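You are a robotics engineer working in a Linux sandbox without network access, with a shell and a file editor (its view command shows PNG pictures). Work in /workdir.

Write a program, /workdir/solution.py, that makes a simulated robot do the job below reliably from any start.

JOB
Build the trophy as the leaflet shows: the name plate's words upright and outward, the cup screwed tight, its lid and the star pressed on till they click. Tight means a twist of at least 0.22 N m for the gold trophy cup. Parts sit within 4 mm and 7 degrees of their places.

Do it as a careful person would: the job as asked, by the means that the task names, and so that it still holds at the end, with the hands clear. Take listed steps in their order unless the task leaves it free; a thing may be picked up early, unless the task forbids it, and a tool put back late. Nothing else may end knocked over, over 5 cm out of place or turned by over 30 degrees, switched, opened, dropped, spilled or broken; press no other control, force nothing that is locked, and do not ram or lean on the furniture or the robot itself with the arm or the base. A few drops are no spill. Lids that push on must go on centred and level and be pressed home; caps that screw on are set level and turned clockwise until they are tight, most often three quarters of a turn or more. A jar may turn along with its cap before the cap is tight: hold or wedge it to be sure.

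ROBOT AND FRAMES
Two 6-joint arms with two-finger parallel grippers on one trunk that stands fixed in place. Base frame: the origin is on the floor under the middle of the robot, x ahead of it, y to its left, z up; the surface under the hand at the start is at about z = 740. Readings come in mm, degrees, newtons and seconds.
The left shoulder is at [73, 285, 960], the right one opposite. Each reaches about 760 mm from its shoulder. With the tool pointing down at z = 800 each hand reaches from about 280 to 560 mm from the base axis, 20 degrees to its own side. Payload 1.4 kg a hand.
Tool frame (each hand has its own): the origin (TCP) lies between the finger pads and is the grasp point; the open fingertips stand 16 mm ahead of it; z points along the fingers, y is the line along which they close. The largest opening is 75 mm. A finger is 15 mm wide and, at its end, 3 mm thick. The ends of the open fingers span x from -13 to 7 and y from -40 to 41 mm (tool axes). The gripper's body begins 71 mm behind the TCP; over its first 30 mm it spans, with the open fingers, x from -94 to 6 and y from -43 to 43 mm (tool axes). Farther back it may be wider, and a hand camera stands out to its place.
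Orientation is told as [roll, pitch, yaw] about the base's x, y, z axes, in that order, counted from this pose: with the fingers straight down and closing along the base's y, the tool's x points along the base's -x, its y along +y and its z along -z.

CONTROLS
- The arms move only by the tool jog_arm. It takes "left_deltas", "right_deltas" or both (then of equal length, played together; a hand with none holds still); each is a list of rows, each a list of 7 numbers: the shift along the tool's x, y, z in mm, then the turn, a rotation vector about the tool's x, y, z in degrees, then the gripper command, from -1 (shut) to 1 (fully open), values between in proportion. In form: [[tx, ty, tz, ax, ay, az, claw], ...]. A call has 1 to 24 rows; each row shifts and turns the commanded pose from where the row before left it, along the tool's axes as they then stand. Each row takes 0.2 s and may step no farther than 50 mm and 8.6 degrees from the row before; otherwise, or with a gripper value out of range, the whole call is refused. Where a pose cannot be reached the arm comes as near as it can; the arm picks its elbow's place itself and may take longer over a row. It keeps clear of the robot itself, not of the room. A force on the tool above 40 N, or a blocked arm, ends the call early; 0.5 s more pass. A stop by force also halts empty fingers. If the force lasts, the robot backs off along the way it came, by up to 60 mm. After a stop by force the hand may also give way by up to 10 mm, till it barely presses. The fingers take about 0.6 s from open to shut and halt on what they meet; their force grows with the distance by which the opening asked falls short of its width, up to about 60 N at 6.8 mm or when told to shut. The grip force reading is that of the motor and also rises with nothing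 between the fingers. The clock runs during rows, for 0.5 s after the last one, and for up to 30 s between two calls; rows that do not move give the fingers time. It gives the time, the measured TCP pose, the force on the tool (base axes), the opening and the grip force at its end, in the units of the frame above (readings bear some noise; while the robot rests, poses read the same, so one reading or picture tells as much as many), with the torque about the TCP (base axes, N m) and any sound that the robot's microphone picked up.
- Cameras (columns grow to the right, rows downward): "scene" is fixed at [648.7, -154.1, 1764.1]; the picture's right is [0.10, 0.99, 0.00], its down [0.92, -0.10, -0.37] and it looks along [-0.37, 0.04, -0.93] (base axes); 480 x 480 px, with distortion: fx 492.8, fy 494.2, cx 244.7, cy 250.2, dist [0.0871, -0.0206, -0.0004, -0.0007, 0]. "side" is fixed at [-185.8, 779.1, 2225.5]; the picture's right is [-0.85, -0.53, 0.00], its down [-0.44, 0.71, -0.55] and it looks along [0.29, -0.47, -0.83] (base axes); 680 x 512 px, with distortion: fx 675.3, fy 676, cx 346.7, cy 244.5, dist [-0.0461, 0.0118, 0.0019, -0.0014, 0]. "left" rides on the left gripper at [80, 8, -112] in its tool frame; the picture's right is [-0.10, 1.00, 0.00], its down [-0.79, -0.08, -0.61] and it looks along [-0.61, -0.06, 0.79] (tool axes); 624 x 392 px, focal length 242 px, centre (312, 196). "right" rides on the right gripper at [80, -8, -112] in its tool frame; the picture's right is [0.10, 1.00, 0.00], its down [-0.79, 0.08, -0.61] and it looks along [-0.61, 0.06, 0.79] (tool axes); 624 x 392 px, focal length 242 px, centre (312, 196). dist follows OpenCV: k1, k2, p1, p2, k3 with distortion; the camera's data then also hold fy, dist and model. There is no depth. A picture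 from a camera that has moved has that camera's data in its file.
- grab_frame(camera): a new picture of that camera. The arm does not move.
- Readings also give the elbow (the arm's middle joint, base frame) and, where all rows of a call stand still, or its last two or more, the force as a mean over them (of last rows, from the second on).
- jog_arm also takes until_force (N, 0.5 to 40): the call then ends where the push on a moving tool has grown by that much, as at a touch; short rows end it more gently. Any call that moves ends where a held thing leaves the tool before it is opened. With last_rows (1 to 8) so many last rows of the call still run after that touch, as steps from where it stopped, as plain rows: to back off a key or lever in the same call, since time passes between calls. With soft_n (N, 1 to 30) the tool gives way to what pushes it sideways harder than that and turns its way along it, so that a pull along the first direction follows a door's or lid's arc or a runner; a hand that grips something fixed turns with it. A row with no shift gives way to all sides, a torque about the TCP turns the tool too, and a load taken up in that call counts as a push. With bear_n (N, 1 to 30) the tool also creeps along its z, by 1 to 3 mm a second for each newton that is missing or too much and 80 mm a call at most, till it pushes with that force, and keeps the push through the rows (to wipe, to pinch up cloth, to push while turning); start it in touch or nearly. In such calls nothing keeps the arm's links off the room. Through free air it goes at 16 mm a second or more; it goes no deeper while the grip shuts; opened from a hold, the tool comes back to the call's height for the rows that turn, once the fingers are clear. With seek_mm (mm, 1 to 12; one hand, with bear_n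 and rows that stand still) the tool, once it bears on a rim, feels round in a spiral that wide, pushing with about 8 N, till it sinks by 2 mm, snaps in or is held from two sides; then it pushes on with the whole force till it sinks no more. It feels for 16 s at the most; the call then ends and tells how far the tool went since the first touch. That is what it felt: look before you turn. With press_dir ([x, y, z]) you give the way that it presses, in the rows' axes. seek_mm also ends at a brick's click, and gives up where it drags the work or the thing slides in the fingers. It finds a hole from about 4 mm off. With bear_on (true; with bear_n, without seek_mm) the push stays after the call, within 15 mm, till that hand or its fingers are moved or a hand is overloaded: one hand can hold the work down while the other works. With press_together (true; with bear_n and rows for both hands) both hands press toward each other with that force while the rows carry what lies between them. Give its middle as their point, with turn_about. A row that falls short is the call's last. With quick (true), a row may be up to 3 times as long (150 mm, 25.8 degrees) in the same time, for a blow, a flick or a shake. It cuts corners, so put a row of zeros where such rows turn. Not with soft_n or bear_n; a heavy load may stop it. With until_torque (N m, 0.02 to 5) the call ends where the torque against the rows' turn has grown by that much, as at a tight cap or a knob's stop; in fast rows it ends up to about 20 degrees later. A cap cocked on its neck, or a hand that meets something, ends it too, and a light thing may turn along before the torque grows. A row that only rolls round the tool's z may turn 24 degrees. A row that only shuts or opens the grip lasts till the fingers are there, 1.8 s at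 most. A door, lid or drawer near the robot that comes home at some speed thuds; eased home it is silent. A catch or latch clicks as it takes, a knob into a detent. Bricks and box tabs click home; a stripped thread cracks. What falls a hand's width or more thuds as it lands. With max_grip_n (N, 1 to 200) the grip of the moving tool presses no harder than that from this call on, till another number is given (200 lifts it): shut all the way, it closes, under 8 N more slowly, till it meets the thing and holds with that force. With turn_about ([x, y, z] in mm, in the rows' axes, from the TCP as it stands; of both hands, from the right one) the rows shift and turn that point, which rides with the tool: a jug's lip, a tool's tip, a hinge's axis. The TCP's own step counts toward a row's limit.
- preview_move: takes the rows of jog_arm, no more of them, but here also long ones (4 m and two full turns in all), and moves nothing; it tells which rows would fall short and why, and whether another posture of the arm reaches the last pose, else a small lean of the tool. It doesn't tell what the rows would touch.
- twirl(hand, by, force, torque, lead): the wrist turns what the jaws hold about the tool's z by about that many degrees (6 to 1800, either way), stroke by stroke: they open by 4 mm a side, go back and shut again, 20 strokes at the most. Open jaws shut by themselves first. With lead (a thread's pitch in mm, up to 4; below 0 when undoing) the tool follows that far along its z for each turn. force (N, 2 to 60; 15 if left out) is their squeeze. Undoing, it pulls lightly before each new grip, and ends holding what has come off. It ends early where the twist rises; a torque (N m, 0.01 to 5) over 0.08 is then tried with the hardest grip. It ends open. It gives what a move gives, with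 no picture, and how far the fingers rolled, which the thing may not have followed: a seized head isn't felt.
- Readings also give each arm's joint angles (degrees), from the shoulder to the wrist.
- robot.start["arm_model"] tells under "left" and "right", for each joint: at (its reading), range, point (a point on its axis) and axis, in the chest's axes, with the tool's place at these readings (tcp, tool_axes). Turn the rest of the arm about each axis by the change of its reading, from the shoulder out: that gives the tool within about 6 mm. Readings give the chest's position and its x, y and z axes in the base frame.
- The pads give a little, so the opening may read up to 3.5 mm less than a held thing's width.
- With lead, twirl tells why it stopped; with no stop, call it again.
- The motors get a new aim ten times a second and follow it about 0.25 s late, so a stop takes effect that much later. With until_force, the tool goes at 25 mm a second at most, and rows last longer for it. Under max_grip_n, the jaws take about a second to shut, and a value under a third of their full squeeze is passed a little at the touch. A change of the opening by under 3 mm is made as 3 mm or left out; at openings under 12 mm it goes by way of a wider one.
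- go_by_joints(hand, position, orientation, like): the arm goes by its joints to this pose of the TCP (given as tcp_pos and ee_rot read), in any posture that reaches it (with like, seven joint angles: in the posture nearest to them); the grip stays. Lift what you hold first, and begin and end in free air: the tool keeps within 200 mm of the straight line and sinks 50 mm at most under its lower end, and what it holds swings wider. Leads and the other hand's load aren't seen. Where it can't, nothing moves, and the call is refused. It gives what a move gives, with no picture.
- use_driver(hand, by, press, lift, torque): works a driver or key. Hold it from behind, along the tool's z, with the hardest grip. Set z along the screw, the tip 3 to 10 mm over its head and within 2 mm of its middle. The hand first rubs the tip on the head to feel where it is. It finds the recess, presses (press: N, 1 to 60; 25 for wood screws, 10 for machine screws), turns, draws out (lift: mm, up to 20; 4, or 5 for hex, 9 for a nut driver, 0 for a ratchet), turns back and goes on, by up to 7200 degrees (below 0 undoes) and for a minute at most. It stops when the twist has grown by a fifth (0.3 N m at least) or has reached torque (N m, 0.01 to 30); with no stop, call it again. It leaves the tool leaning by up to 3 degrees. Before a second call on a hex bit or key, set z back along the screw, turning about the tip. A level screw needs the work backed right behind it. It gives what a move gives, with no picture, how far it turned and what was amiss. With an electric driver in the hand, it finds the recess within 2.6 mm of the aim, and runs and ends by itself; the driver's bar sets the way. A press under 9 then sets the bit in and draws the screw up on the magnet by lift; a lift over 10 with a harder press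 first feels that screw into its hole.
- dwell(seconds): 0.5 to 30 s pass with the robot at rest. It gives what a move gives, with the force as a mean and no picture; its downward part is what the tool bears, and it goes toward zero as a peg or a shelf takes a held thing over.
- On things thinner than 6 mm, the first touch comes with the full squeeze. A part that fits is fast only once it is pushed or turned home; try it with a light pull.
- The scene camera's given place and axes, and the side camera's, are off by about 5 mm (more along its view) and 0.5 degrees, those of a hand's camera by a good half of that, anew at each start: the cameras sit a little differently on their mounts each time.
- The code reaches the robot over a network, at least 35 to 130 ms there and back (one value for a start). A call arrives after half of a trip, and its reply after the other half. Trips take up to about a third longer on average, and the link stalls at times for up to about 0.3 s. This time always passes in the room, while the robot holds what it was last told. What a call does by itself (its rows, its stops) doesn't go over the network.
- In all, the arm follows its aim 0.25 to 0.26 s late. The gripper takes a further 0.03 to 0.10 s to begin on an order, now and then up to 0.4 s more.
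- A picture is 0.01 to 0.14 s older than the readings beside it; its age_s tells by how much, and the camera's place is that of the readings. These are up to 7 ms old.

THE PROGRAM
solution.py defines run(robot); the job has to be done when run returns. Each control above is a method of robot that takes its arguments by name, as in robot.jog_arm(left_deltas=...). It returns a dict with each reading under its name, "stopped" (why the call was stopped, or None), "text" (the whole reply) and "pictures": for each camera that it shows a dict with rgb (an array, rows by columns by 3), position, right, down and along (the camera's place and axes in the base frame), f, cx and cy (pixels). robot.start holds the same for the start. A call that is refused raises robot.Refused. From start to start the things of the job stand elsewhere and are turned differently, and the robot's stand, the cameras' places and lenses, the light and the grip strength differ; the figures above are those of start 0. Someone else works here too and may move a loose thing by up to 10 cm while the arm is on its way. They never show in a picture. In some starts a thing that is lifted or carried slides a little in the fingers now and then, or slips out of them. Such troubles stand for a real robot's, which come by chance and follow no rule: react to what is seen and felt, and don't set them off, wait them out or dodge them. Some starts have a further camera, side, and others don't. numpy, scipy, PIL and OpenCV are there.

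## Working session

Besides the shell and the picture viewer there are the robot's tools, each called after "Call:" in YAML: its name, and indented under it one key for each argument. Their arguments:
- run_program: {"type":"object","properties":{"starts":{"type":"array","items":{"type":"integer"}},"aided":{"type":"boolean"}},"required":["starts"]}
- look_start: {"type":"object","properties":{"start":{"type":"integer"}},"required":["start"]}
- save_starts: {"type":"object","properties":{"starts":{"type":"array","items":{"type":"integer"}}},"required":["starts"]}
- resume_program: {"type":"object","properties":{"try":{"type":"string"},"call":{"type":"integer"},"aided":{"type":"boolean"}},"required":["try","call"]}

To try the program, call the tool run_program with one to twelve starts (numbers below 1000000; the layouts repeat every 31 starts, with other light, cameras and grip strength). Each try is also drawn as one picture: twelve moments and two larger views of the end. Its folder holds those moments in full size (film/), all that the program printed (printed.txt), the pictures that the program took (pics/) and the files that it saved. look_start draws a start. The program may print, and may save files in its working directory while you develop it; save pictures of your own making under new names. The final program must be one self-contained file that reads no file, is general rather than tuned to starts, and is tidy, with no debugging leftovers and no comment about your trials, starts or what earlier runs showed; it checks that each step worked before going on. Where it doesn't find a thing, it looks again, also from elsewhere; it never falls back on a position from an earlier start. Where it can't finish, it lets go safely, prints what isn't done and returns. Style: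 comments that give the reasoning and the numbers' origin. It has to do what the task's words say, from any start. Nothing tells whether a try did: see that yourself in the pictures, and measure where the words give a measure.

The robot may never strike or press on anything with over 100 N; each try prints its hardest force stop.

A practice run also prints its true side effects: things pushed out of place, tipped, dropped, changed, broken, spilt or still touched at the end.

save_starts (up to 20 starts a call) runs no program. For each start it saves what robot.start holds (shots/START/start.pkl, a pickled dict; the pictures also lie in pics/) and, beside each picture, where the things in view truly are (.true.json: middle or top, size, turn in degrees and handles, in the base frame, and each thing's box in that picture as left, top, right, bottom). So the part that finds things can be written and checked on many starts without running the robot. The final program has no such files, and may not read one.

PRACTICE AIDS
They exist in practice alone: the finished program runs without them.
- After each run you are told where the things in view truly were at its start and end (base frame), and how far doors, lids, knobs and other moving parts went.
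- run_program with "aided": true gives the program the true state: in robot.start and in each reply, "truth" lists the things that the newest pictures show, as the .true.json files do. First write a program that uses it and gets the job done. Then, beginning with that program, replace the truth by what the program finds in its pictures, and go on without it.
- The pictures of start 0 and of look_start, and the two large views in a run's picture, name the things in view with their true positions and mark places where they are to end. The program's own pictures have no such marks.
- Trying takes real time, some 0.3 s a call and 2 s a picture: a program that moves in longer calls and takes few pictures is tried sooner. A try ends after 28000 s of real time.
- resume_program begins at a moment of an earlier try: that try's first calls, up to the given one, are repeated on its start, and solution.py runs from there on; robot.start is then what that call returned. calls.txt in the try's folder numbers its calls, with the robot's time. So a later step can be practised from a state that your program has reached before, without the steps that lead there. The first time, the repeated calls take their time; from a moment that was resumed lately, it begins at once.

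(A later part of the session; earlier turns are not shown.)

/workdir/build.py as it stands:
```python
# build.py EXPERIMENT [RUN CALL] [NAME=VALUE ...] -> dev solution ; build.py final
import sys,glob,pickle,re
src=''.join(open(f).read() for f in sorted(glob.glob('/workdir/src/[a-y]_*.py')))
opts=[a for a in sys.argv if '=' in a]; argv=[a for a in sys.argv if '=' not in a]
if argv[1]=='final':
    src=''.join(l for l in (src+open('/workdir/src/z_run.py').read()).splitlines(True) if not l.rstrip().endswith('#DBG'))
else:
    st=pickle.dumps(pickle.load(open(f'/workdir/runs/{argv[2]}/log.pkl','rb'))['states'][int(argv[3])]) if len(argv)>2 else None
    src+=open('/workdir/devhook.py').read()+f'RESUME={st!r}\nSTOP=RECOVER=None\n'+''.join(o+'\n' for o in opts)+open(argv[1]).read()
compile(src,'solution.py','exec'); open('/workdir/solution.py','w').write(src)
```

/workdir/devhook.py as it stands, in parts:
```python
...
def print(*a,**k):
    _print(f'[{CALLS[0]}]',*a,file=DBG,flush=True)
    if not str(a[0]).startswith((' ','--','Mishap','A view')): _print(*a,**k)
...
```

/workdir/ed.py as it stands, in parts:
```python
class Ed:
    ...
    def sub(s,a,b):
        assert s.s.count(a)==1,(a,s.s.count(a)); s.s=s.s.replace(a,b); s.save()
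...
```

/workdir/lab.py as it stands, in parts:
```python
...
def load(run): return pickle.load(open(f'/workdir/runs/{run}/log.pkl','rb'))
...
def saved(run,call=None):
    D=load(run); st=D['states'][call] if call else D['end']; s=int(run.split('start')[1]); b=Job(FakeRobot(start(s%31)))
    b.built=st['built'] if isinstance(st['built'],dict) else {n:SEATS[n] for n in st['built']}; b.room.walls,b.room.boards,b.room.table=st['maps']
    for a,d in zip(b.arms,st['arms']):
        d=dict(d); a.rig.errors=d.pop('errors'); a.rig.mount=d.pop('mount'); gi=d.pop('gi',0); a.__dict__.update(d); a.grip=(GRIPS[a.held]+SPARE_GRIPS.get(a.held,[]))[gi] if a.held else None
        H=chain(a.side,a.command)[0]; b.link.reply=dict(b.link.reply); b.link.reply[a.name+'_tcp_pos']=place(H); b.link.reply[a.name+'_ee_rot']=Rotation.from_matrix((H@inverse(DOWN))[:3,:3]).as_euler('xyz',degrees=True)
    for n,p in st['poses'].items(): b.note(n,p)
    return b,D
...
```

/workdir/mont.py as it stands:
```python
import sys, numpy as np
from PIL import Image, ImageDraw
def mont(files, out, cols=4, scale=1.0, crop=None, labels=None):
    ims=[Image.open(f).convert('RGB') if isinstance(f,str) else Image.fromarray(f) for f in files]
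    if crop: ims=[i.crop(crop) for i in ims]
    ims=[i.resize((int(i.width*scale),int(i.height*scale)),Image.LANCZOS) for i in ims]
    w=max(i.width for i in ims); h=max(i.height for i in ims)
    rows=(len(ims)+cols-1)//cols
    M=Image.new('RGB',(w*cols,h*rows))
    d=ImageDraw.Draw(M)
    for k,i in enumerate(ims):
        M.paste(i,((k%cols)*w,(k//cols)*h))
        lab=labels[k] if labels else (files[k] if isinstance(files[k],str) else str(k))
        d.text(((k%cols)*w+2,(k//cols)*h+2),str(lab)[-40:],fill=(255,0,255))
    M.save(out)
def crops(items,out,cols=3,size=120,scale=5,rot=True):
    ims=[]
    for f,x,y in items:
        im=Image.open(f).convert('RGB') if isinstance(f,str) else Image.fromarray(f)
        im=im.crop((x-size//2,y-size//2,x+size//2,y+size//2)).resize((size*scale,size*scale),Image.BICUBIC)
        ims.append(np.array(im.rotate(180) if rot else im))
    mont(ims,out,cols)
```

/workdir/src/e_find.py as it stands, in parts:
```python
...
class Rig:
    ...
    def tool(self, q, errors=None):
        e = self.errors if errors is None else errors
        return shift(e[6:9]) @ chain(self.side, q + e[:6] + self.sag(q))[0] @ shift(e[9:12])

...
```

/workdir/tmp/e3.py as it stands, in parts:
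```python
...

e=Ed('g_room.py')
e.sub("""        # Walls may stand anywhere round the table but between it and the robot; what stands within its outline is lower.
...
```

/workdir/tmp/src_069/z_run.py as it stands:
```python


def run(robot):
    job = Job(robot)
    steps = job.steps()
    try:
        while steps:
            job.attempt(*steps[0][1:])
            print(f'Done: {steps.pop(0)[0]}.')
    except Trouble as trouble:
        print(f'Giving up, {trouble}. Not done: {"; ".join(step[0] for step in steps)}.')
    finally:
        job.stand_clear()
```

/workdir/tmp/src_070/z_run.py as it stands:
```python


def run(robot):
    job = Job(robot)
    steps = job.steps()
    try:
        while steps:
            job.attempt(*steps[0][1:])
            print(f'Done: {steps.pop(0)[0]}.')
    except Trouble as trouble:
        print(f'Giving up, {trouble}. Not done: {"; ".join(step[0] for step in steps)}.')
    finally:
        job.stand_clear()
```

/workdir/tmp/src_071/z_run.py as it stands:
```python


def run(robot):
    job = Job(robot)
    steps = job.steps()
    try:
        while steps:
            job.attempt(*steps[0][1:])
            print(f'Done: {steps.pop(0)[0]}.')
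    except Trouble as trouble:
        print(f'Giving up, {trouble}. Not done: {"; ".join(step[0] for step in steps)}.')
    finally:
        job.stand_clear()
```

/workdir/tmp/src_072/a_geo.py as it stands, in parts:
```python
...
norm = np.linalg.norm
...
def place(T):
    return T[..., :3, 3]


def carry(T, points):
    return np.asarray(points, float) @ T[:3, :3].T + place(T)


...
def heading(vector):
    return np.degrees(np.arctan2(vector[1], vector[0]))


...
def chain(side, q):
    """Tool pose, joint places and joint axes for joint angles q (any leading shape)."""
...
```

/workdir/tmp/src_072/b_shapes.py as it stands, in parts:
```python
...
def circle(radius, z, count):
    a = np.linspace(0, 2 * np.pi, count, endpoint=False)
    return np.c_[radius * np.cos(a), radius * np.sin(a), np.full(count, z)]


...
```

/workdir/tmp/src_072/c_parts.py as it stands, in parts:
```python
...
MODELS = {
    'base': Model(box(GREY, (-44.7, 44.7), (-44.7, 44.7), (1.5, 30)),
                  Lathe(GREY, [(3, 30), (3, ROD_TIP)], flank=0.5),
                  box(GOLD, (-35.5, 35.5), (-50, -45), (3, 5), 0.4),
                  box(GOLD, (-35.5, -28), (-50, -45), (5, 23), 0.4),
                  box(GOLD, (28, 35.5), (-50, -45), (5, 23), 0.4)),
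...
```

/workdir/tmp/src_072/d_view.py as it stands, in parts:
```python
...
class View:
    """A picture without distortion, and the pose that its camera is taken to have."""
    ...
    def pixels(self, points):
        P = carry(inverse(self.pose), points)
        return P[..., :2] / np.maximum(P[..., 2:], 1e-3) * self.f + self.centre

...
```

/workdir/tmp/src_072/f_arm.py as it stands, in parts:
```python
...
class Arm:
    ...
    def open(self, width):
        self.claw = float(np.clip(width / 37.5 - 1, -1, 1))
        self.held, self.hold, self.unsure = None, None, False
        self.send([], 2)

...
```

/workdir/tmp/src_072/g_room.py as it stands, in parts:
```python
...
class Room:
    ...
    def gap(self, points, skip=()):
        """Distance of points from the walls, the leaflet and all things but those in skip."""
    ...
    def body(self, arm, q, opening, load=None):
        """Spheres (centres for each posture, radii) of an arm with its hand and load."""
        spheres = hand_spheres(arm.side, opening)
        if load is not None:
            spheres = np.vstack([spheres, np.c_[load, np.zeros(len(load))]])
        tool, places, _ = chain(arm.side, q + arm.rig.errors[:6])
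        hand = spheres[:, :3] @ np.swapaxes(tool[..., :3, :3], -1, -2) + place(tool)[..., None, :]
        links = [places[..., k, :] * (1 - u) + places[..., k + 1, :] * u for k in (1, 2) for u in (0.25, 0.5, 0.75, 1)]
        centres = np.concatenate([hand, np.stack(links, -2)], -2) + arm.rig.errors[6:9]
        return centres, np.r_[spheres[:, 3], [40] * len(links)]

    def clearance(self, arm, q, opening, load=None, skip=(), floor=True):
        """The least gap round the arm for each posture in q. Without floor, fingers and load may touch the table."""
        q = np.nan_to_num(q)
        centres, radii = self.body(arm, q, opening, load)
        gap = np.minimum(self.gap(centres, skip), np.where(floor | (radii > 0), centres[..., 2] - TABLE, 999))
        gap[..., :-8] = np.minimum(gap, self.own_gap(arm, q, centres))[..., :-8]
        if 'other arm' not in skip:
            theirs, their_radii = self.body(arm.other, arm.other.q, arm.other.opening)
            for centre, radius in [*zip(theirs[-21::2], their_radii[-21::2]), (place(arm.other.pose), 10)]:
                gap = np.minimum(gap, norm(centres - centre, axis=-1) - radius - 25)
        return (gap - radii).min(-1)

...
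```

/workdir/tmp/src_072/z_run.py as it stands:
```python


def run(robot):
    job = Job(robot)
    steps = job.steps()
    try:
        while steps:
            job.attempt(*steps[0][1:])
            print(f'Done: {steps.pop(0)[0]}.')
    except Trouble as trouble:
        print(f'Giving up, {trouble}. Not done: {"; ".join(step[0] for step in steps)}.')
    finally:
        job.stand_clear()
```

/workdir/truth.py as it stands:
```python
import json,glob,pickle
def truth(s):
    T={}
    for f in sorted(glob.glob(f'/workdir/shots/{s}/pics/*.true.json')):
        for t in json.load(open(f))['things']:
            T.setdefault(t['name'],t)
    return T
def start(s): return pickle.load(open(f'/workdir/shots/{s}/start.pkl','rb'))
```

```bash
cd /workdir && awk -F'[][]' '$2>=659 && $2<=800' runs/076_start1/dbg.txt | cut -c1-260 | grep -v "sight \(drum\|dish\|column\|top\|stem\|cup\|lid\|base\|stand\)\|seated "; grep -n "truth base" runs/076_start1/dbg.txt | tail -3 | cut -c1-900
```

```text
[659]    call 659 ['heard: thud']
[659]   DROP star at [409.31   4.79 904.58] base [ 249.63 -132.13  740.  ]
[660] Mishap: the left arm stopped: dropped on purpose.
[660]  fit_star>bring>hand_over>travel>swing>_traced>follow>send
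[661]   truth base [246.0, -129.0, 824.0] y158 t0 | plate [262.0, -87.0, 764.0] y158 t3 | drum [245.0, -131.0, 779.0] y99 t0 | dish [245.0, -131.0, 794.0] y-74 t0 | column [246.0, -131.0, 827.0] y99 t0 | top [245.0, -131.0, 863.0] y-80 t0 | stem [245.0, -131.0
[661] -- mishap call 661 clock 1182.1 cpu 131
[676]     stock ['star'] {}
[683]     rests [(array([459.97,  35.85, 745.55]), 0, np.float64(1.73)), (array([455.1 ,  33.51, 751.07]), 29, np.float64(2.96))]
[683]     stock ['star'] {'star': array([437.25,  17.3 , 746.7 ])}
[687]     stack 0.7 [1.05 0.76 3.7 ]
[687]     foot [(69, 80), (159, 129), (249, 52), (339, 62)]
[689]     stack 0.74 [0.57 0.08 0.84]
[689]     foot [(68, 65), (158, 89), (180, 2), (248, 69), (338, 32), (338, 32)]
[691]     stack 0.64 [-0.99 -0.97  1.53]
[691]     foot [(68, 90), (158, 107), (162, 67), (248, 78), (338, 88)]
[693]     stack 0.61 [-1.05 -0.68  1.31]
[693]     foot [(61, 6), (69, 28), (78, 3), (151, 9), (159, 91), (168, 12), (249, 53), (258, 8), (339, 50), (348, 3)]
[693]   heading 159.0
[694]   truth base [246.0, -129.0, 824.0] y158 t0
[694]   pass 17.8 [345.64 152.06 876.7 ] [  2.24  26.82 109.7   61.6   48.98  73.96] [ 48.72  23.63 126.09 -39.54  62.64  -3.25]
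[700]     sight star 0.67 0.66 [-0.92 -1.2  -1.12] [-0.01 -0.01  1.02]
[708]     shut star 0.0 [-0.11  0.11  7.13] [-0.17  0.06  0.2 ]
[710] Mishap: the fingers did not close on the star as they should.
[710]  fit_star>bring>hand_over>fetch>close_on
[711]   truth base [246.0, -129.0, 824.0] y158 t0 | plate [262.0, -87.0, 764.0] y158 t3 | drum [245.0, -131.0, 779.0] y99 t0 | dish [245.0, -131.0, 794.0] y-74 t0 | column [246.0, -131.0, 827.0] y99 t0 | top [245.0, -131.0, 863.0] y-80 t0 | stem [245.0, -131.0
[711] -- mishap call 711 clock 1302.6 cpu 156
[726]     stock ['star'] {}
[733]     rests [(array([465.48,  21.79, 745.55]), 0, np.float64(2.08)), (array([461.98,  25.54, 751.23]), 31, np.float64(3.22))]
[733]     stock ['star'] {'star': array([448.42,   5.68, 746.53])}
[737]     stack 0.71 [0.43 0.99 3.55]
[737]     foot [(70, 81), (159, 136), (250, 58), (340, 69)]
[739]     stack 0.74 [ 0.47 -0.13  0.74]
[739]     foot [(68, 60), (158, 86), (180, 4), (248, 67), (338, 30)]
[741]     stack 0.63 [-0.56 -0.49  1.8 ]
[741]     foot [(68, 87), (76, 11), (154, 52), (158, 104), (162, 62), (248, 76), (338, 89)]
[743]     stack 0.61 [-2.07 -1.37  1.03]
[743]     foot [(68, 32), (78, 2), (159, 87), (168, 16), (248, 55), (258, 7), (338, 53), (348, 3)]
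[743]   heading 158.5
[744]   truth base [246.0, -129.0, 824.0] y158 t0
[744]   pass 17.2 [345.64 152.06 876.7 ] [  2.21  26.73 109.74  61.67  48.99  73.93] [ 48.72  23.63 126.09 -39.54  62.64  -3.25]
[750]     sight star 0.61 0.62 [-1.74 -0.62 -0.77] [-0.   -0.   -1.63]
[758]     shut star 21.1 [ 0.88 -1.48  6.  ] [-0.26 -0.67 -0.13]
[760]     other 0.34 0.46 [ 1.57  6.77 -2.03] [-2.86 -0.27  4.94]
[760]     hold star 0.46 [-3.41  0.43  8.3 ] [ 4.72  7.01 -4.33] 21.1
[760] -- fetched call 760 clock 1423.2 cpu 182
[764]     hold star 0.61 [ 2.66  0.64 -0.97] [-0.94 -0.97 -3.92] 21.1
[767] -- met call 767 clock 1445.5 cpu 182
[768]     held out 0.63 [2.16 6.67 1.56] [ 3.46  0.61 -0.43]
[769]    call 769 ['the right forearm leant on something, up to 14 N']
[770]    call 770 ['the right forearm leant on something, up to 14 N']
[771]    call 771 ['the right forearm leant on something, up to 12 N']
[772]     held out 0.73 [-1.06  2.81 -1.4 ] [ 4.37  0.48 -0.73]
[773]    call 773 ['the right forearm leant on something, up to 33 N', 'hardest press of base, trunk or arm so far: 33 N']
[774]    call 774 ['the right forearm leant on something, up to 35 N', 'hardest press of base, trunk or arm so far: 35 N']
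[775]    call 775 ['the right forearm leant on something, up to 36 N', 'hardest press of base, trunk or arm so far: 36 N', 'stopped in row 3 (right hand): the arm was blocked (forearm on something outside); the commanded pose is now the measured one']
[776]    call 776 ['hardest press of base, trunk or arm so far: 36 N']
[776] Mishap: the right arm stopped: stopped in row 3 (right hand): the arm was blocked (forearm on something outside); the commanded pose is now the measured one.
[776]  fit_star>bring>hand_over>settle>nudge>_traced>follow>send
[777]   truth base [246.0, -129.0, 824.0] y158 t0 | plate [261.0, -88.0, 764.0] y158 t0 | drum [245.0, -131.0, 779.0] y99 t0 | dish [245.0, -131.0, 794.0] y-74 t0 | column [246.0, -131.0, 827.0] y99 t0 | top [246.0, -131.0, 863.0] y-80 t0 | stem [246.0, -131.0
[777] -- mishap call 777 clock 1461.2 cpu 182
[778]    call 778 ['hardest press of base, trunk or arm so far: 36 N']
[779]    call 779 ['hardest press of base, trunk or arm so far: 36 N']
[780]    call 780 ['hardest press of base, trunk or arm so far: 36 N']
[781]    call 781 ['hardest press of base, trunk or arm so far: 36 N']
[782]    call 782 ['hardest press of base, trunk or arm so far: 36 N']
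[783]    call 783 ['hardest press of base, trunk or arm so far: 36 N']
[784]    call 784 ['hardest press of base, trunk or arm so far: 36 N']
[785]    call 785 ['hardest press of base, trunk or arm so far: 36 N']
[786]    call 786 ['hardest press of base, trunk or arm so far: 36 N']
[787]    call 787 ['hardest press of base, trunk or arm so far: 36 N']
[788]   move star left 0.2 [325.98 415.   747.9 ] -59.99999999999999 90.66712020454246
[789]    call 789 ['hardest press of base, trunk or arm so far: 36 N']
[790]    call 790 ['hardest press of base, trunk or arm so far: 36 N']
[791]     other 0.4 0.48 [-4.1   7.47 -3.63] [ 1.36 -0.32 -1.37]
[791]     hold star 0.48 [0.84 1.07 2.53] [-2.11  8.74 -5.4 ] 21.1
[792]    call 792 ['hardest press of base, trunk or arm so far: 36 N']
[793]    call 793 ['hardest press of base, trunk or arm so far: 36 N']
[794]    call 794 ['hardest press of base, trunk or arm so far: 36 N']
[795]    call 795 ['hardest press of base, trunk or arm so far: 36 N']
[796]    call 796 ['hardest press of base, trunk or arm so far: 36 N']
[797]     sight star 0.67 0.71 [-3.31  0.07 -0.77] [-0.01  0.    8.72]
[798]    call 798 ['hardest press of base, trunk or arm so far: 36 N']
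[799]    call 799 ['hardest press of base, trunk or arm so far: 36 N']
[800]    call 800 ['hardest press of base, trunk or arm so far: 36 N']
459:[777]   truth base [246.0, -129.0, 824.0] y158 t0 | plate [261.0, -88.0, 764.0] y158 t0 | drum [245.0, -131.0, 779.0] y99 t0 | dish [245.0, -131.0, 794.0] y-74 t0 | column [246.0, -131.0, 827.0] y99 t0 | top [246.0, -131.0, 863.0] y-80 t0 | stem [246.0, -131.0, 885.0] y-42 t0 | cup [245.0, -131.0, 928.0] y176 t0 | lid [245.0, -131.0, 966.0] y-136 t0 | star [338.0, 132.0, 897.0] y-12 t59 | stand [497.0, 27.0, 747.0] y-116 t0 | leaflet [675.0, -186.0, 873.0] y-89 t0 | stock carton [710.0, 420.0, 785.0] y-97 t0 | ribbon spool [710.0, -620.0, 754.0] y-83 t0
499:[808]   truth base [246.0, -129.0, 824.0] y158 t0
589:[878]   truth base [246.0, -129.0, 824.0] y158 t0 | plate [261.0, -88.0, 764.0] y158 t0 | cup [245.0, -131.0, 928.0] y176 t0 | lid [245.0, -131.0, 966.0] y-136 t0 | star [245.0, -131.0, 998.0] y-20 t0
```

```bash
cd /workdir && sed -n 95,154p src/a_geo.py; cat > tmp/w31.py <<'E'
from lab import *
b,D=saved('076_start1',767)
for m in D['moves']:
    if 765<=m['call']<=776 and m['arm']=='right':
        a=next(a for a in b.arms if a.name==m['arm'])
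        q=m['q']; c,r=b.room.body(a,q[None],61)
        g=(b.room.gap(c)-r)[0]
        T=a.rig.tool(q)
        print(m['call'],m['arm'],q,m['err'],'gap',g[-12:].round(0),place(T),T[:3,2])
print(c[0,-12:],r[-12:]); print(chain(-1,q)[1]); print(b.room.posts['rod'])
E
python tmp/w31.py; grep -l "leant on" runs/*/dbg.txt runs/*/printed.txt
```

```text
def aligning(u, v):
    """The least rotation that brings direction u onto direction v."""
    axis = np.cross(u, v)
    return twist(axis / max(norm(axis), 1e-12) * angle(u, v))


def wrap(degrees, period=360):
    return (degrees + period / 2) % period - period / 2


# ---------------------------------------------------------------------------------------------
# The arms' kinematics in closed form. Link lengths and joint ranges are those of
# robot.start["arm_model"], less its third joint, which is locked; the elbow is kept 8 degrees
# short of straight. side is 1 (left) or -1.
# ---------------------------------------------------------------------------------------------

RANGES = np.array([[-148, 173], [-88, 118], [22, 175], [-88, 88], [2, 178], [-118, 118]], float)
UPPER_ARM, FOREARM, WRIST_DROP = 264.0, np.array([245.0, 0, 60]), 74.0
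WRIST_TO_TCP = np.array([-44.0, 0, -166.3])


def shoulder(side):
    return np.array([60.0, 300.0 * side, 960.0])


def chain(side, q):
    """Tool pose, joint places and joint axes for joint angles q (any leading shape)."""
    q = np.moveaxis(np.asarray(q, float), -1, 0)
    links = [(shoulder(side), -side * Z, q[0]), (20 * X, Y, q[1]), (UPPER_ARM * Z, Y, q[2] - 90),
             (FOREARM, Y, q[3] - 90), (-WRIST_DROP * Z, side * X, q[4] - 90), (0 * Z, side * Z, q[5])]
    T, places, axes = np.eye(4), [], []
    for offset, axis, degrees in links:
        T = T @ shift(offset) @ turn(axis, degrees)
        places.append(place(T))
        axes.append(T[..., :3, :3] @ axis)
    return T @ shift(WRIST_TO_TCP) @ DOWN, np.stack(places, -2), np.stack(axes, -2)


def solve_joints(side, T):
    """Elbow-up joint angles for tool poses T (any leading shape); NaN where it is too far."""
    flange = T @ DOWN @ shift(-WRIST_TO_TCP)
    x, y, z = np.moveaxis(place(flange) - shoulder(side), -1, 0)
    azimuth = np.degrees(np.arctan2(y, x))
    M = turn(Z, -azimuth) @ flange
    pitch = np.arctan2(M[..., 0, 2], M[..., 2, 2])
    swing = np.degrees(np.arcsin(np.clip(-M[..., 1, 2], -1, 1)))
    roll = np.degrees(np.arctan2(M[..., 1, 0], M[..., 1, 1]))
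    out, up = np.hypot(x, y) - 20 + WRIST_DROP * np.sin(pitch), z + WRIST_DROP * np.cos(pitch)
    span, a, b = np.hypot(out, up), UPPER_ARM, norm(FOREARM)
    with np.errstate(invalid='ignore'):
        lean = np.degrees(np.arctan2(out, up) - np.arccos((a * a + span ** 2 - b * b) / (2 * a * span)))
        bend = np.degrees(np.arccos((span ** 2 - a * a - b * b) / (2 * a * b))) + heading(FOREARM[::2])
    return np.stack([-side * azimuth, lean, bend, np.degrees(pitch) - lean - bend + 180,
                     90 + side * swing, side * roll], -1)


def leeway(q):
    """Degrees left to the nearest joint limit; very negative where there is no solution."""
    return np.nan_to_num(np.minimum(q - RANGES[:, 0], RANGES[:, 1] - q).min(-1), nan=-999)
767 right [ 39.84  12.5  137.37 -38.2   50.82  -4.51] [-0.49 -0.45 -3.37] gap [ 43.  21.  26.  42. 149. 162. 194. 238. 177. 118.  64.  18.] [330.62  51.17 918.18] [ 0.15  0.94 -0.3 ]
769 right [ 42.72  17.98 132.25 -47.75  53.15   0.1 ] [ 5.4   5.07 25.52] gap [ 74.  45.  71.  82. 143. 150. 178. 220. 161. 104.  56.  11.] [345.09  90.23 938.48] [ 0.17  0.97 -0.19]
770 right [ 42.79  17.96 132.16 -43.58  52.67  -1.37] [ 0.84  1.69 11.88] gap [ 71.  42.  62.  76. 143. 150. 178. 220. 161. 105.  56.  11.] [339.61  86.11 925.66] [ 0.15  0.96 -0.24]
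771 right [ 42.86  18.12 131.84 -43.53  53.15  -1.37] [ 2.    1.94 12.9 ] gap [ 72.  43.  64.  77. 142. 150. 177. 220. 160. 104.  56.  11.] [341.49  87.1  926.  ] [ 0.16  0.96 -0.24]
773 right [ 44.6   21.42 127.83 -58.71  55.02   4.81] [14.72 13.14 71.77] gap [101.  69. 115. 118. 139. 142. 168. 209. 151.  98.  53.  12.] [357.18 121.72 977.44] [ 0.18  0.98 -0.02]
776 right [ 44.12  19.44 129.4  -58.72  54.48   4.91] [16.1  10.82 74.02] gap [ 96.  65. 108. 111. 141. 147. 174. 215. 157. 103.  57.  14.] [354.08 114.79 983.5 ] [ 0.18  0.98 -0.02]
[[ 336.07   -8.13 1035.17]
 [ 328.77  -47.46 1035.11]
 [ 335.48    5.4   910.97]
 [ 330.47    0.15  956.5 ]
 [  99.1  -269.52 1024.41]
 [ 114.57 -254.64 1086.82]
 [ 130.03 -239.76 1149.24]
 [ 145.5  -224.88 1211.65]
 [ 177.93 -193.67 1167.48]
 [ 210.35 -162.46 1123.31]
 [ 242.78 -131.26 1079.14]
 [ 275.21 -100.05 1034.97]] [36. 36. 24. 14. 40. 40. 40. 40. 40. 40. 40. 40.]
[[  60.   -300.    960.  ]
 [  74.36 -286.08  960.  ]
 [ 137.44 -224.9  1208.95]
 [ 265.3  -100.91 1030.33]
 [ 318.42  -49.39 1030.17]
 [ 318.42  -49.39 1030.17]]
[(np.float64(250.20036049607927), np.float64(-131.17899933583183), 10, 909.0), (np.float64(250.20036049607927), np.float64(-131.17899933583183), 29, np.float64(982.0))]
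runs/056_start21/dbg.txt
runs/076_start1/dbg.txt
```

```bash
cd /workdir && grep -B3 -A3 "leant on" runs/056_start21/dbg.txt | cut -c1-220 | head -30; cat > x19.py <<'E'
def experiment(b):
    for cam in ('scene','side','left','right'):
        try: b.link.robot.grab_frame(camera=cam)
        except Exception as e: print(e)
E
python build.py x19.py
```

```text
[89]     sight top 0.79 0.62 [-0.2   1.29  0.22] [-0.   -0.01 -0.  ]
[96]     shut top 46.9 [-1.57 -0.21 -0.58] [ 0.08  0.11 -0.03]
[98]     hold top 0.71 [ 0.15  0.13 -0.31] [ 0.02  1.02 -0.03] 46.9
[101]    call 101 ['the right forearm leant on something, up to 22 N']
[102]    call 102 ["right hand out of reach, approached as far as the arm can: row 1 (row 1: the arm can't take that pose from this posture; short by 0.0 mm and 4.0 degrees)", 'the right forearm leant on something, up to
[103] FAILED top the right arm stopped: right hand out of reach, approached as far as the arm can
[112] topple stem 138 80
[115]     sight stem 0.86 0.82 [-0.96 -1.17 -0.79] [ 0.01 -0.    0.  ]
[121]     shut stem 23.0 [0.14 0.68 1.18] [-0.14 -0.11  0.26]
[123]     hold stem 0.77 [-0.73 -0.17  0.26] [ 0.    1.07 -0.01] 23.0
[126]    call 126 ['the left forearm leant on something, up to 16 N', 'stopped in row 3 (left hand): the arm was blocked; the commanded pose is now the measured one']
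[127] FAILED stem the left arm stopped: stopped in row 3 (left hand): the arm was blocked; the commanded pose is now the measured one
[129]   move stem left 10.7 [420. 140. 740.] -30.00000000000003 56.18425834467443
[133]     hold stem 0.83 [-0.44  0.06  0.54] [-0.01 -0.49  0.02] 23.0
--
[146]     sight dish 0.71 0.81 [ 0.17  0.7  -1.58] [-0.05  0.04  0.  ]
[151]     shut dish 53.0 [-0.19 -0.44  0.52] [ 0.02  0.08 -0.06]
[153]     hold dish 0.72 [ 1.1   0.07 -1.05] [-0.02  1.02  0.02] 53.0
[156]    call 156 ['the right forearm leant on something, up to 22 N']
[157]    call 157 ["right hand out of reach, approached as far as the arm can: row 1 (row 1: the arm can't take that pose from this posture; short by 0.0 mm and 3.0 degrees)", 'the right forearm leant on something, up to
[158] FAILED dish the right arm stopped: right hand out of reach, approached as far as the arm can
[170] topple lid 90 3
[174]     sight lid 0.81 0.86 [ 1.09  1.36 -1.3 ] [ 0.03  0.02 -0.  ]
```

Call:
resume_program:
  try: "076_start1"
  call: 771

```text
start 1: the program ran to its end; ended at 1452 s after 4 calls; force stops 0; side effects: tr lid is still touched; tr star is still touched; picture: runs/077_start1/film.png
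truly, at the start (base frame, mm): trophy base middle [224.0, -150.0, 824.0], turned 44.0 degrees; silver name plate middle [503.0, 53.0, 763.0], turned -122.0 degrees; white marble drum middle [286.0, 10.0, 749.0], turned 126.0 degrees; gold column dish middle [229.0, -316.0, 746.0], turned -61.0 degrees; blue column middle [481.0, -102.0, 775.0], turned 111.0 degrees; silver column top middle [361.0, -159.0, 748.0], turned -65.0 degrees; gold cup stem middle [290.0, 170.0, 754.0], turned 14.0 degrees; gold trophy cup middle [366.0, -302.0, 769.0], turned 15.0 degrees; gold cup lid middle [474.0, -217.0, 755.0], turned -163.0 degrees; red star middle [491.0, 161.0, 746.0], turned 47.0 degrees; parts stand middle [490.0, 31.0, 747.0], turned -122.0 degrees; leaflet middle [675.0, -186.0, 873.0], turned -89.0 degrees
truly, at the end (base frame, mm): trophy base middle [249.0, -122.0, 828.0], turned 159.0 degrees; silver name plate middle [263.0, -85.0, 764.0], turned 159.0 degrees; white marble drum middle [247.0, -128.0, 783.0], turned 99.0 degrees; gold column dish middle [247.0, -126.0, 797.0], turned -74.0 degrees; blue column middle [249.0, -124.0, 830.0], turned 99.0 degrees; silver column top middle [250.0, -121.0, 867.0], turned -80.0 degrees; gold cup stem middle [251.0, -119.0, 889.0], turned -42.0 degrees; gold trophy cup middle [251.0, -116.0, 932.0], turned 176.0 degrees; gold cup lid middle [253.0, -113.0, 970.0], turned -137.0 degrees; red star middle [338.0, 132.0, 897.0], turned -12.0 degrees; parts stand middle [497.0, 27.0, 747.0], turned -116.0 degrees; leaflet middle [675.0, -186.0, 873.0], turned -89.0 degrees
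```

```bash
cd /workdir && ls runs/077_start1/pics runs/077_start1/film
```

```text
runs/077_start1/film:
00_0s.png
01_40s.png
02_93s.png
03_175s.png
04_250s.png
05_384s.png
06_530s.png
07_807s.png
08_944s.png
09_1106s.png
10_1369s.png
11_1452s.png

runs/077_start1/pics:
832_scene.json
832_scene.png
833_side.json
833_side.png
834_left.json
834_left.png
835_right.json
835_right.png
```

View /workdir/runs/077_start1/film.png

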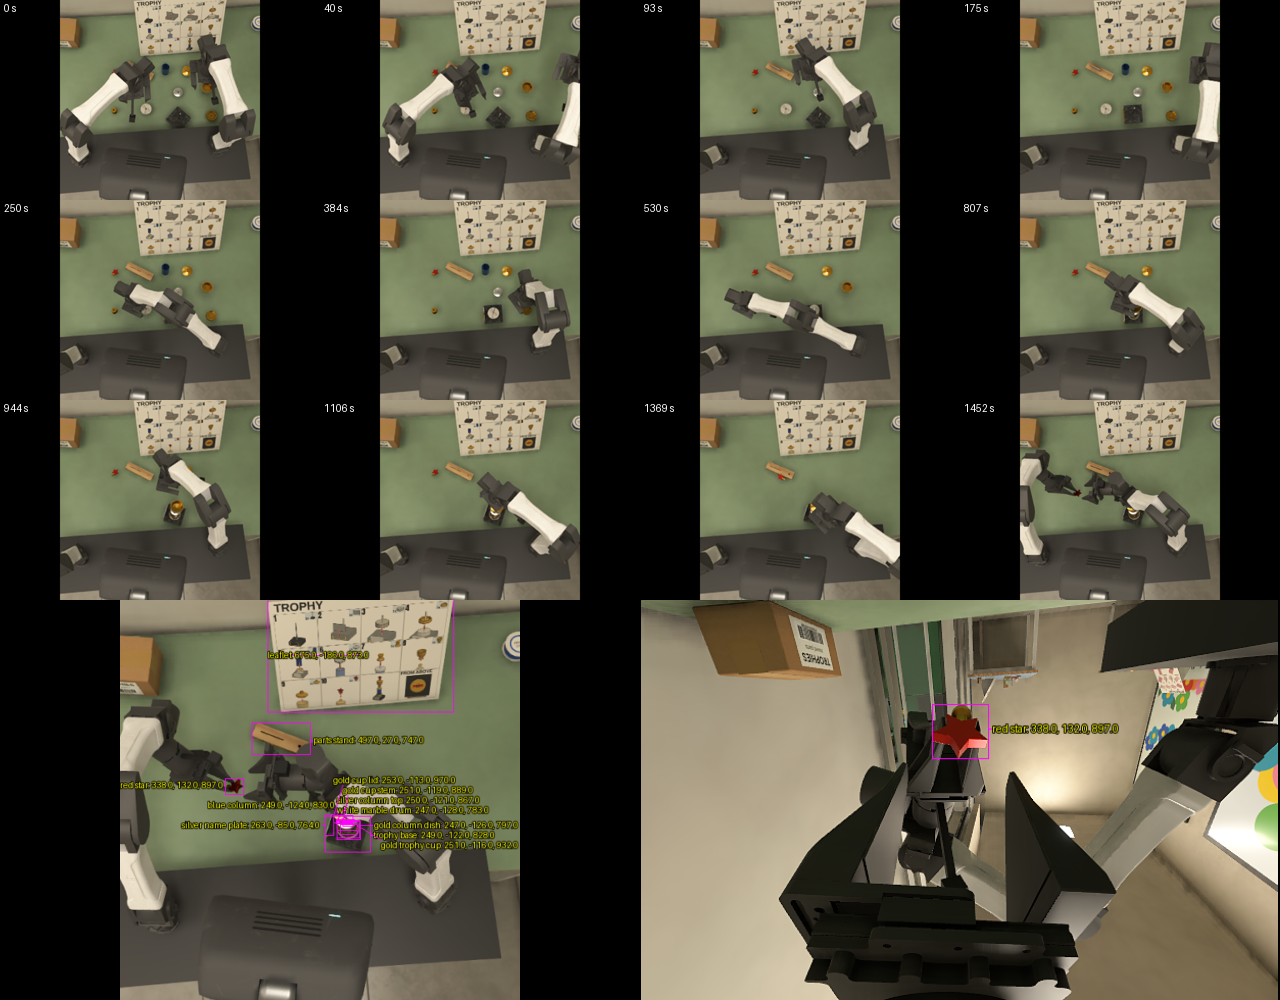

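```bash
cd /workdir && cat > tmp/w32.py <<'E'
from lab import *
import json
b,D=saved('076_start1',767)
m=[m for m in D['moves'] if m['call']==771][0]; a=b.arms[1]; q=m['q']; c,r=b.room.body(a,q[None],61)
ims=[]
for f in ('832_scene','833_side'):
    J=json.load(open(f'runs/077_start1/pics/{f}.json')); J['rgb']=cv2.imread(f'runs/077_start1/pics/{f}.png')[...,::-1].copy(); v=View(J)
    k=4 if 'scene' in f else 5
    im=cv2.resize((255*(J['rgb']/255)**.55).astype(np.uint8),None,fx=k,fy=k,interpolation=cv2.INTER_CUBIC)
    for p,rr in zip(c[0],r):
        if rr>0:
            u=v.pixels(p[None])[0]*k; cv2.circle(im,(int(u[0]),int(u[1])),int(rr*v.f/norm(p-place(v.pose))*k),(255,0,0),1)
    u=(v.pixels(c[0,-1:])[0]*k).astype(int); im=np.pad(im,((350,350),(350,350),(0,0)))[u[1]:u[1]+700,u[0]:u[0]+700]; ims.append(im)
cv2.imwrite('tmp/o.png',np.hstack(ims)[...,::-1])
E
python tmp/w32.py
```

```text
(no output)
```

View /workdir/tmp/o.png

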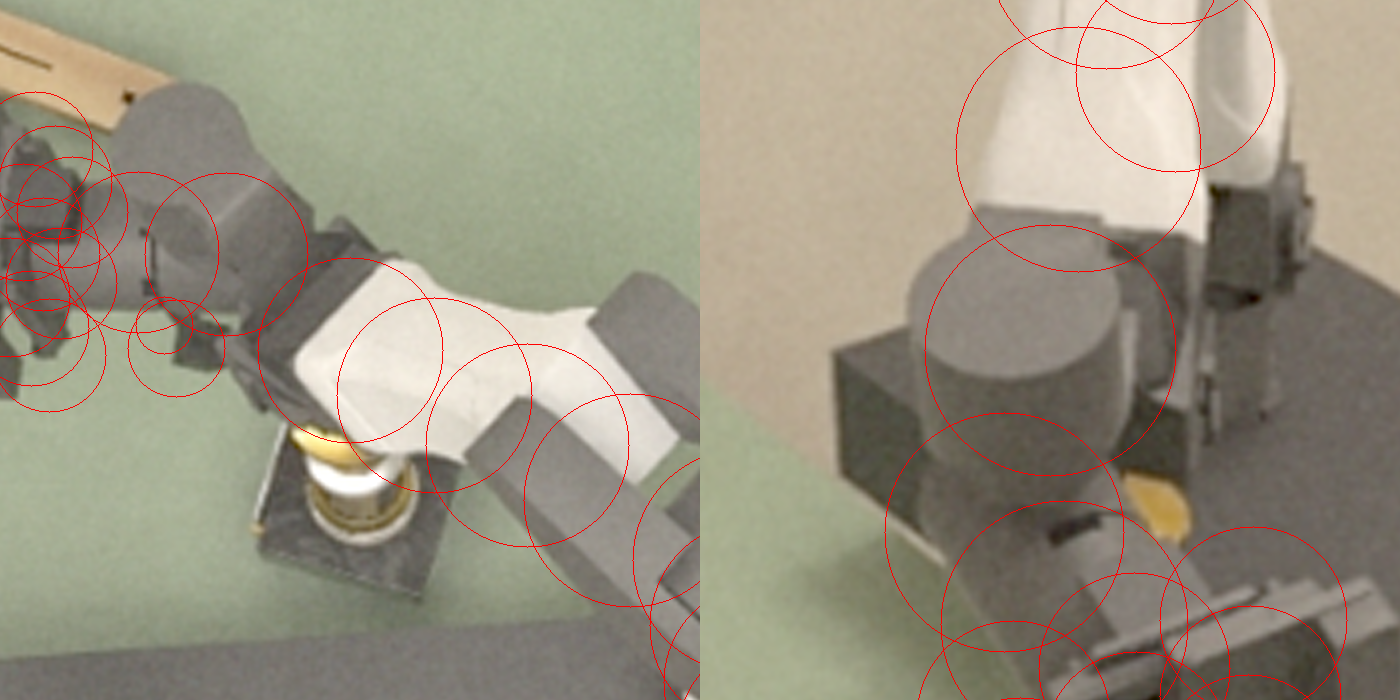

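```bash
cd /workdir && cat > tmp/e2.py <<'E'
from ed import Ed
e=Ed('g_room.py')
e.sub("""        tool, places, _ = chain(arm.side, q + arm.rig.errors[:6])
        hand = spheres[:, :3] @ np.swapaxes(tool[..., :3, :3], -1, -2) + place(tool)[..., None, :]
        links = [places[..., k, :] * (1 - u) + places[..., k + 1, :] * u for k in (1, 2) for u in (0.25, 0.5, 0.75, 1)]
        centres = np.concatenate([hand, np.stack(links, -2)], -2) + arm.rig.errors[6:9]
        return centres, np.r_[spheres[:, 3], [40] * len(links)]
""","""        tool, places, axes = chain(arm.side, q + arm.rig.errors[:6])
        hand = spheres[:, :3] @ np.swapaxes(tool[..., :3, :3], -1, -2) + place(tool)[..., None, :]
        # By the fixed cameras' pictures, a motor stands 100 mm out along the fifth axis, and a bracket 65 mm
        # round the fourth joint. The last eight spheres are the two long links, which end in that joint.
        motor = places[..., 4, :] + 65 * arm.side * axes[..., 4, :]
        links = [places[..., k, :] * (1 - u) + places[..., k + 1, :] * u for k in (1, 2) for u in (0.25, 0.5, 0.75, 1)]
        centres = np.concatenate([hand, np.stack([motor, *links], -2)], -2) + arm.rig.errors[6:9]
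        return centres, np.r_[spheres[:, 3], 38, [45] * 7, 65]
""")
e.sub("""[*zip(theirs[-21::2], their_radii[-21::2]), (place(arm.other.pose), 10)]""","""[*zip(theirs[their_radii > 0], their_radii[their_radii > 0]), (place(arm.other.pose), 10)]""")
E
cp -r src tmp/src_076; python tmp/e2.py; grep -n "their_radii" src/g_room.py | awk '{print length($0)}'; python tmp/w32.py
```

```text
90
129
```

View /workdir/tmp/o.png

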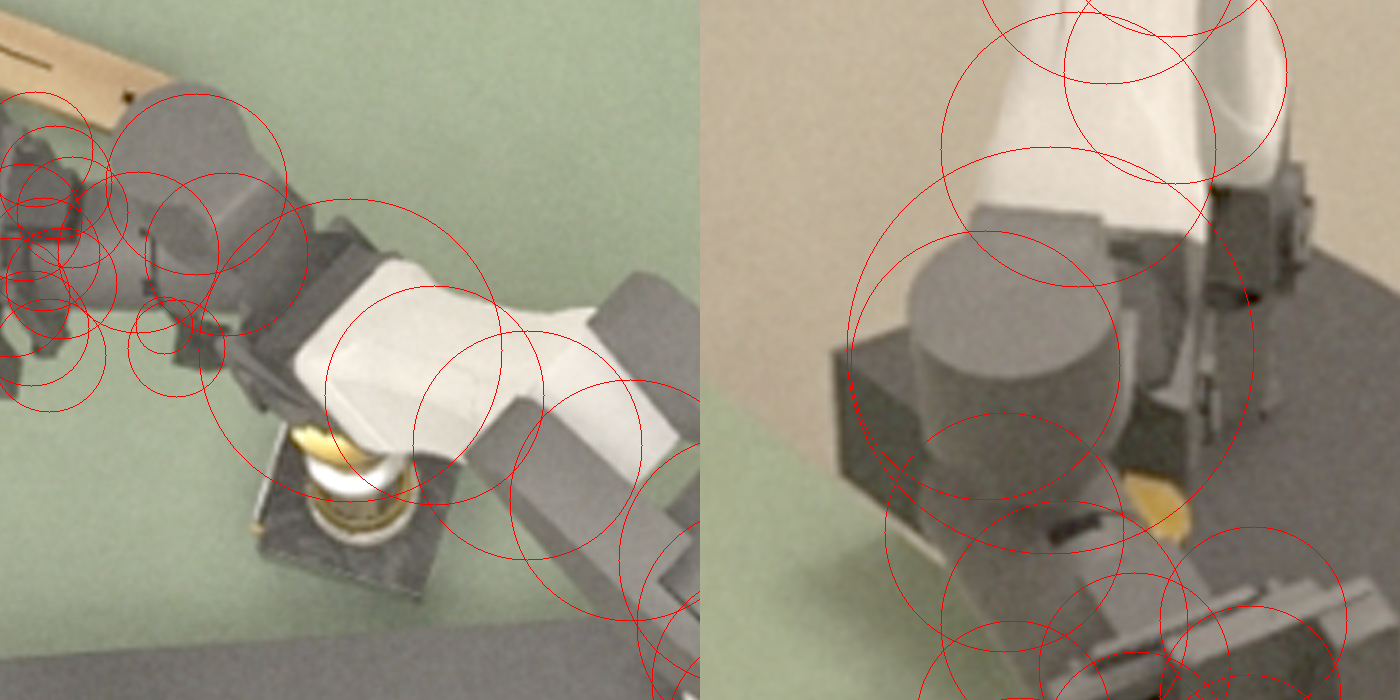

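```bash
cd /workdir && cat > tmp/e3.py <<'E'
from ed import Ed
e=Ed('g_room.py')
e.sub("""            theirs, their_radii = self.body(arm.other, arm.other.q, arm.other.opening)
            for centre, radius in [*zip(theirs[their_radii > 0], their_radii[their_radii > 0]), (place(arm.other.pose), 10)]:
""","""            theirs, sizes = self.body(arm.other, arm.other.q, arm.other.opening)
            for centre, radius in [*zip(theirs[sizes > 0], sizes[sizes > 0]), (place(arm.other.pose), 10)]:
""")
E
python tmp/e3.py; cat > tmp/kits2.py <<'E'
from lab import *
M=pickle.load(open('tmp/kits.pkl','rb')); K={}
for s,(run,call) in sorted(M.items()):
    st=load(run)['states'][call]; K[s]=st
    P={n:carry(T,MODELS[n].middle)[:2] for n,T in st['poses'].items() if n!='plate'}
    R=np.array([P[n] for n in P if n not in('base','stand')]); d=cdist(R,R)+1e3*np.eye(len(R))
    ends=carry(st['poses']['stand'],[[x,0,0] for x in np.linspace(-55,55,5)])[:,:2]
    print(s,'base',P['base'].round(),'stand',P['stand'].round(),round(heading(st['poses']['stand'][:3,0])),'parts x',R[:,0].min().round(),R[:,0].max().round(),'y',R[:,1].min().round(),R[:,1].max().round(),'gap',d.min().round(),'to base',cdist(R,[P['base']]).min().round(),'to stand',cdist(R,ends).min().round(),cdist([P['base']],ends).min().round())
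pickle.dump(K,open('tmp/kitstates.pkl','wb'))
E
python tmp/kits2.py
```

```text
0 base [ 329. -168.] stand [461.  70.] -94 parts x 222.0 487.0 y -484.0 289.0 gap 106.0 to base 160.0 to stand 81.0 224.0
1 base [ 231. -150.] stand [498.  33.] -121 parts x 237.0 498.0 y -317.0 173.0 gap 115.0 to base 138.0 to stand 89.0 274.0
2 base [351. -34.] stand [478.  62.] -116 parts x 267.0 583.0 y -494.0 207.0 gap 77.0 to base 151.0 to stand 122.0 113.0
3 base [437. 126.] stand [671.  45.] -66 parts x 414.0 658.0 y -433.0 290.0 gap 69.0 to base 97.0 to stand 154.0 214.0
4 base [ 273. -119.] stand [447. 122.] -88 parts x 209.0 462.0 y -336.0 432.0 gap 92.0 to base 129.0 to stand 68.0 257.0
5 base [624.  53.] stand [608. 215.] -104 parts x 376.0 563.0 y -318.0 318.0 gap 90.0 to base 170.0 to stand 119.0 114.0
6 base [ 511. -230.] stand [559. -69.] -66 parts x 328.0 481.0 y -468.0 168.0 gap 94.0 to base 120.0 to stand 89.0 131.0
7 base [498. -73.] stand [691.   6.] -120 parts x 340.0 609.0 y -416.0 200.0 gap 83.0 to base 104.0 to stand 88.0 169.0
8 base [ 307. -121.] stand [580. -17.] -70 parts x 326.0 607.0 y -422.0 326.0 gap 104.0 to base 144.0 to stand 148.0 292.0
9 base [418.  34.] stand [675.  -8.] -74 parts x 451.0 669.0 y -455.0 219.0 gap 84.0 to base 132.0 to stand 99.0 242.0
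10 base [549. -58.] stand [636. 172.] -91 parts x 396.0 584.0 y -339.0 325.0 gap 91.0 to base 131.0 to stand 94.0 195.0
11 base [360. -26.] stand [483. 201.] -81 parts x 230.0 574.0 y -316.0 374.0 gap 77.0 to base 117.0 to stand 86.0 217.0
12 base [530. -84.] stand [583. 135.] -75 parts x 285.0 538.0 y -264.0 364.0 gap 120.0 to base 136.0 to stand 158.0 179.0
13 base [583.  65.] stand [574. 240.] -88 parts x 346.0 673.0 y -284.0 341.0 gap 100.0 to base 128.0 to stand 101.0 121.0
14 base [ 441. -116.] stand [458.  92.] -78 parts x 243.0 538.0 y -278.0 258.0 gap 94.0 to base 132.0 to stand 105.0 156.0
15 base [ 410. -247.] stand [545.  -6.] -107 parts x 400.0 690.0 y -440.0 181.0 gap 79.0 to base 142.0 to stand 112.0 222.0
16 base [576.  67.] stand [424. 188.] -46 parts x 275.0 707.0 y -239.0 60.0 gap 81.0 to base 112.0 to stand 150.0 140.0
17 base [471. 129.] stand [651.  72.] -85 parts x 316.0 641.0 y -411.0 29.0 gap 76.0 to base 184.0 to stand 153.0 175.0
18 base [387.   5.] stand [563. 249.] -90 parts x 360.0 618.0 y -268.0 419.0 gap 107.0 to base 115.0 to stand 139.0 258.0
19 base [499. -42.] stand [567. 159.] -112 parts x 279.0 622.0 y -315.0 340.0 gap 99.0 to base 141.0 to stand 141.0 157.0
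20 base [535. -20.] stand [417. 151.] -91 parts x 315.0 498.0 y -361.0 318.0 gap 74.0 to base 105.0 to stand 89.0 166.0
21 base [408. -79.] stand [618.  67.] -97 parts x 431.0 634.0 y -461.0 211.0 gap 88.0 to base 131.0 to stand 76.0 222.0
22 base [458.  79.] stand [ 653. -113.] -172 parts x 252.0 622.0 y -414.0 103.0 gap 109.0 to base 145.0 to stand 102.0 244.0
23 base [437.  -4.] stand [512. 183.] -92 parts x 308.0 637.0 y -402.0 307.0 gap 94.0 to base 155.0 to stand 80.0 152.0
24 base [498. -13.] stand [569. 144.] -93 parts x 348.0 624.0 y -283.0 321.0 gap 97.0 to base 130.0 to stand 94.0 123.0
25 base [405.  19.] stand [602. 125.] -88 parts x 343.0 613.0 y -354.0 345.0 gap 117.0 to base 137.0 to stand 80.0 206.0
26 base [500.  20.] stand [642. 122.] -87 parts x 362.0 621.0 y -315.0 237.0 gap 83.0 to base 134.0 to stand 150.0 153.0
27 base [ 430. -155.] stand [618.  79.] -70 parts x 434.0 661.0 y -400.0 249.0 gap 98.0 to base 146.0 to stand 72.0 276.0
28 base [320. -39.] stand [427. 278.] -94 parts x 235.0 524.0 y -286.0 291.0 gap 89.0 to base 129.0 to stand 95.0 282.0
29 base [ 473. -191.] stand [568. 124.] -80 parts x 365.0 636.0 y -337.0 293.0 gap 93.0 to base 136.0 to stand 72.0 280.0
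30 base [ 497. -108.] stand [626. 238.] -70 parts x 389.0 629.0 y -342.0 401.0 gap 73.0 to base 135.0 to stand 98.0 330.0
```

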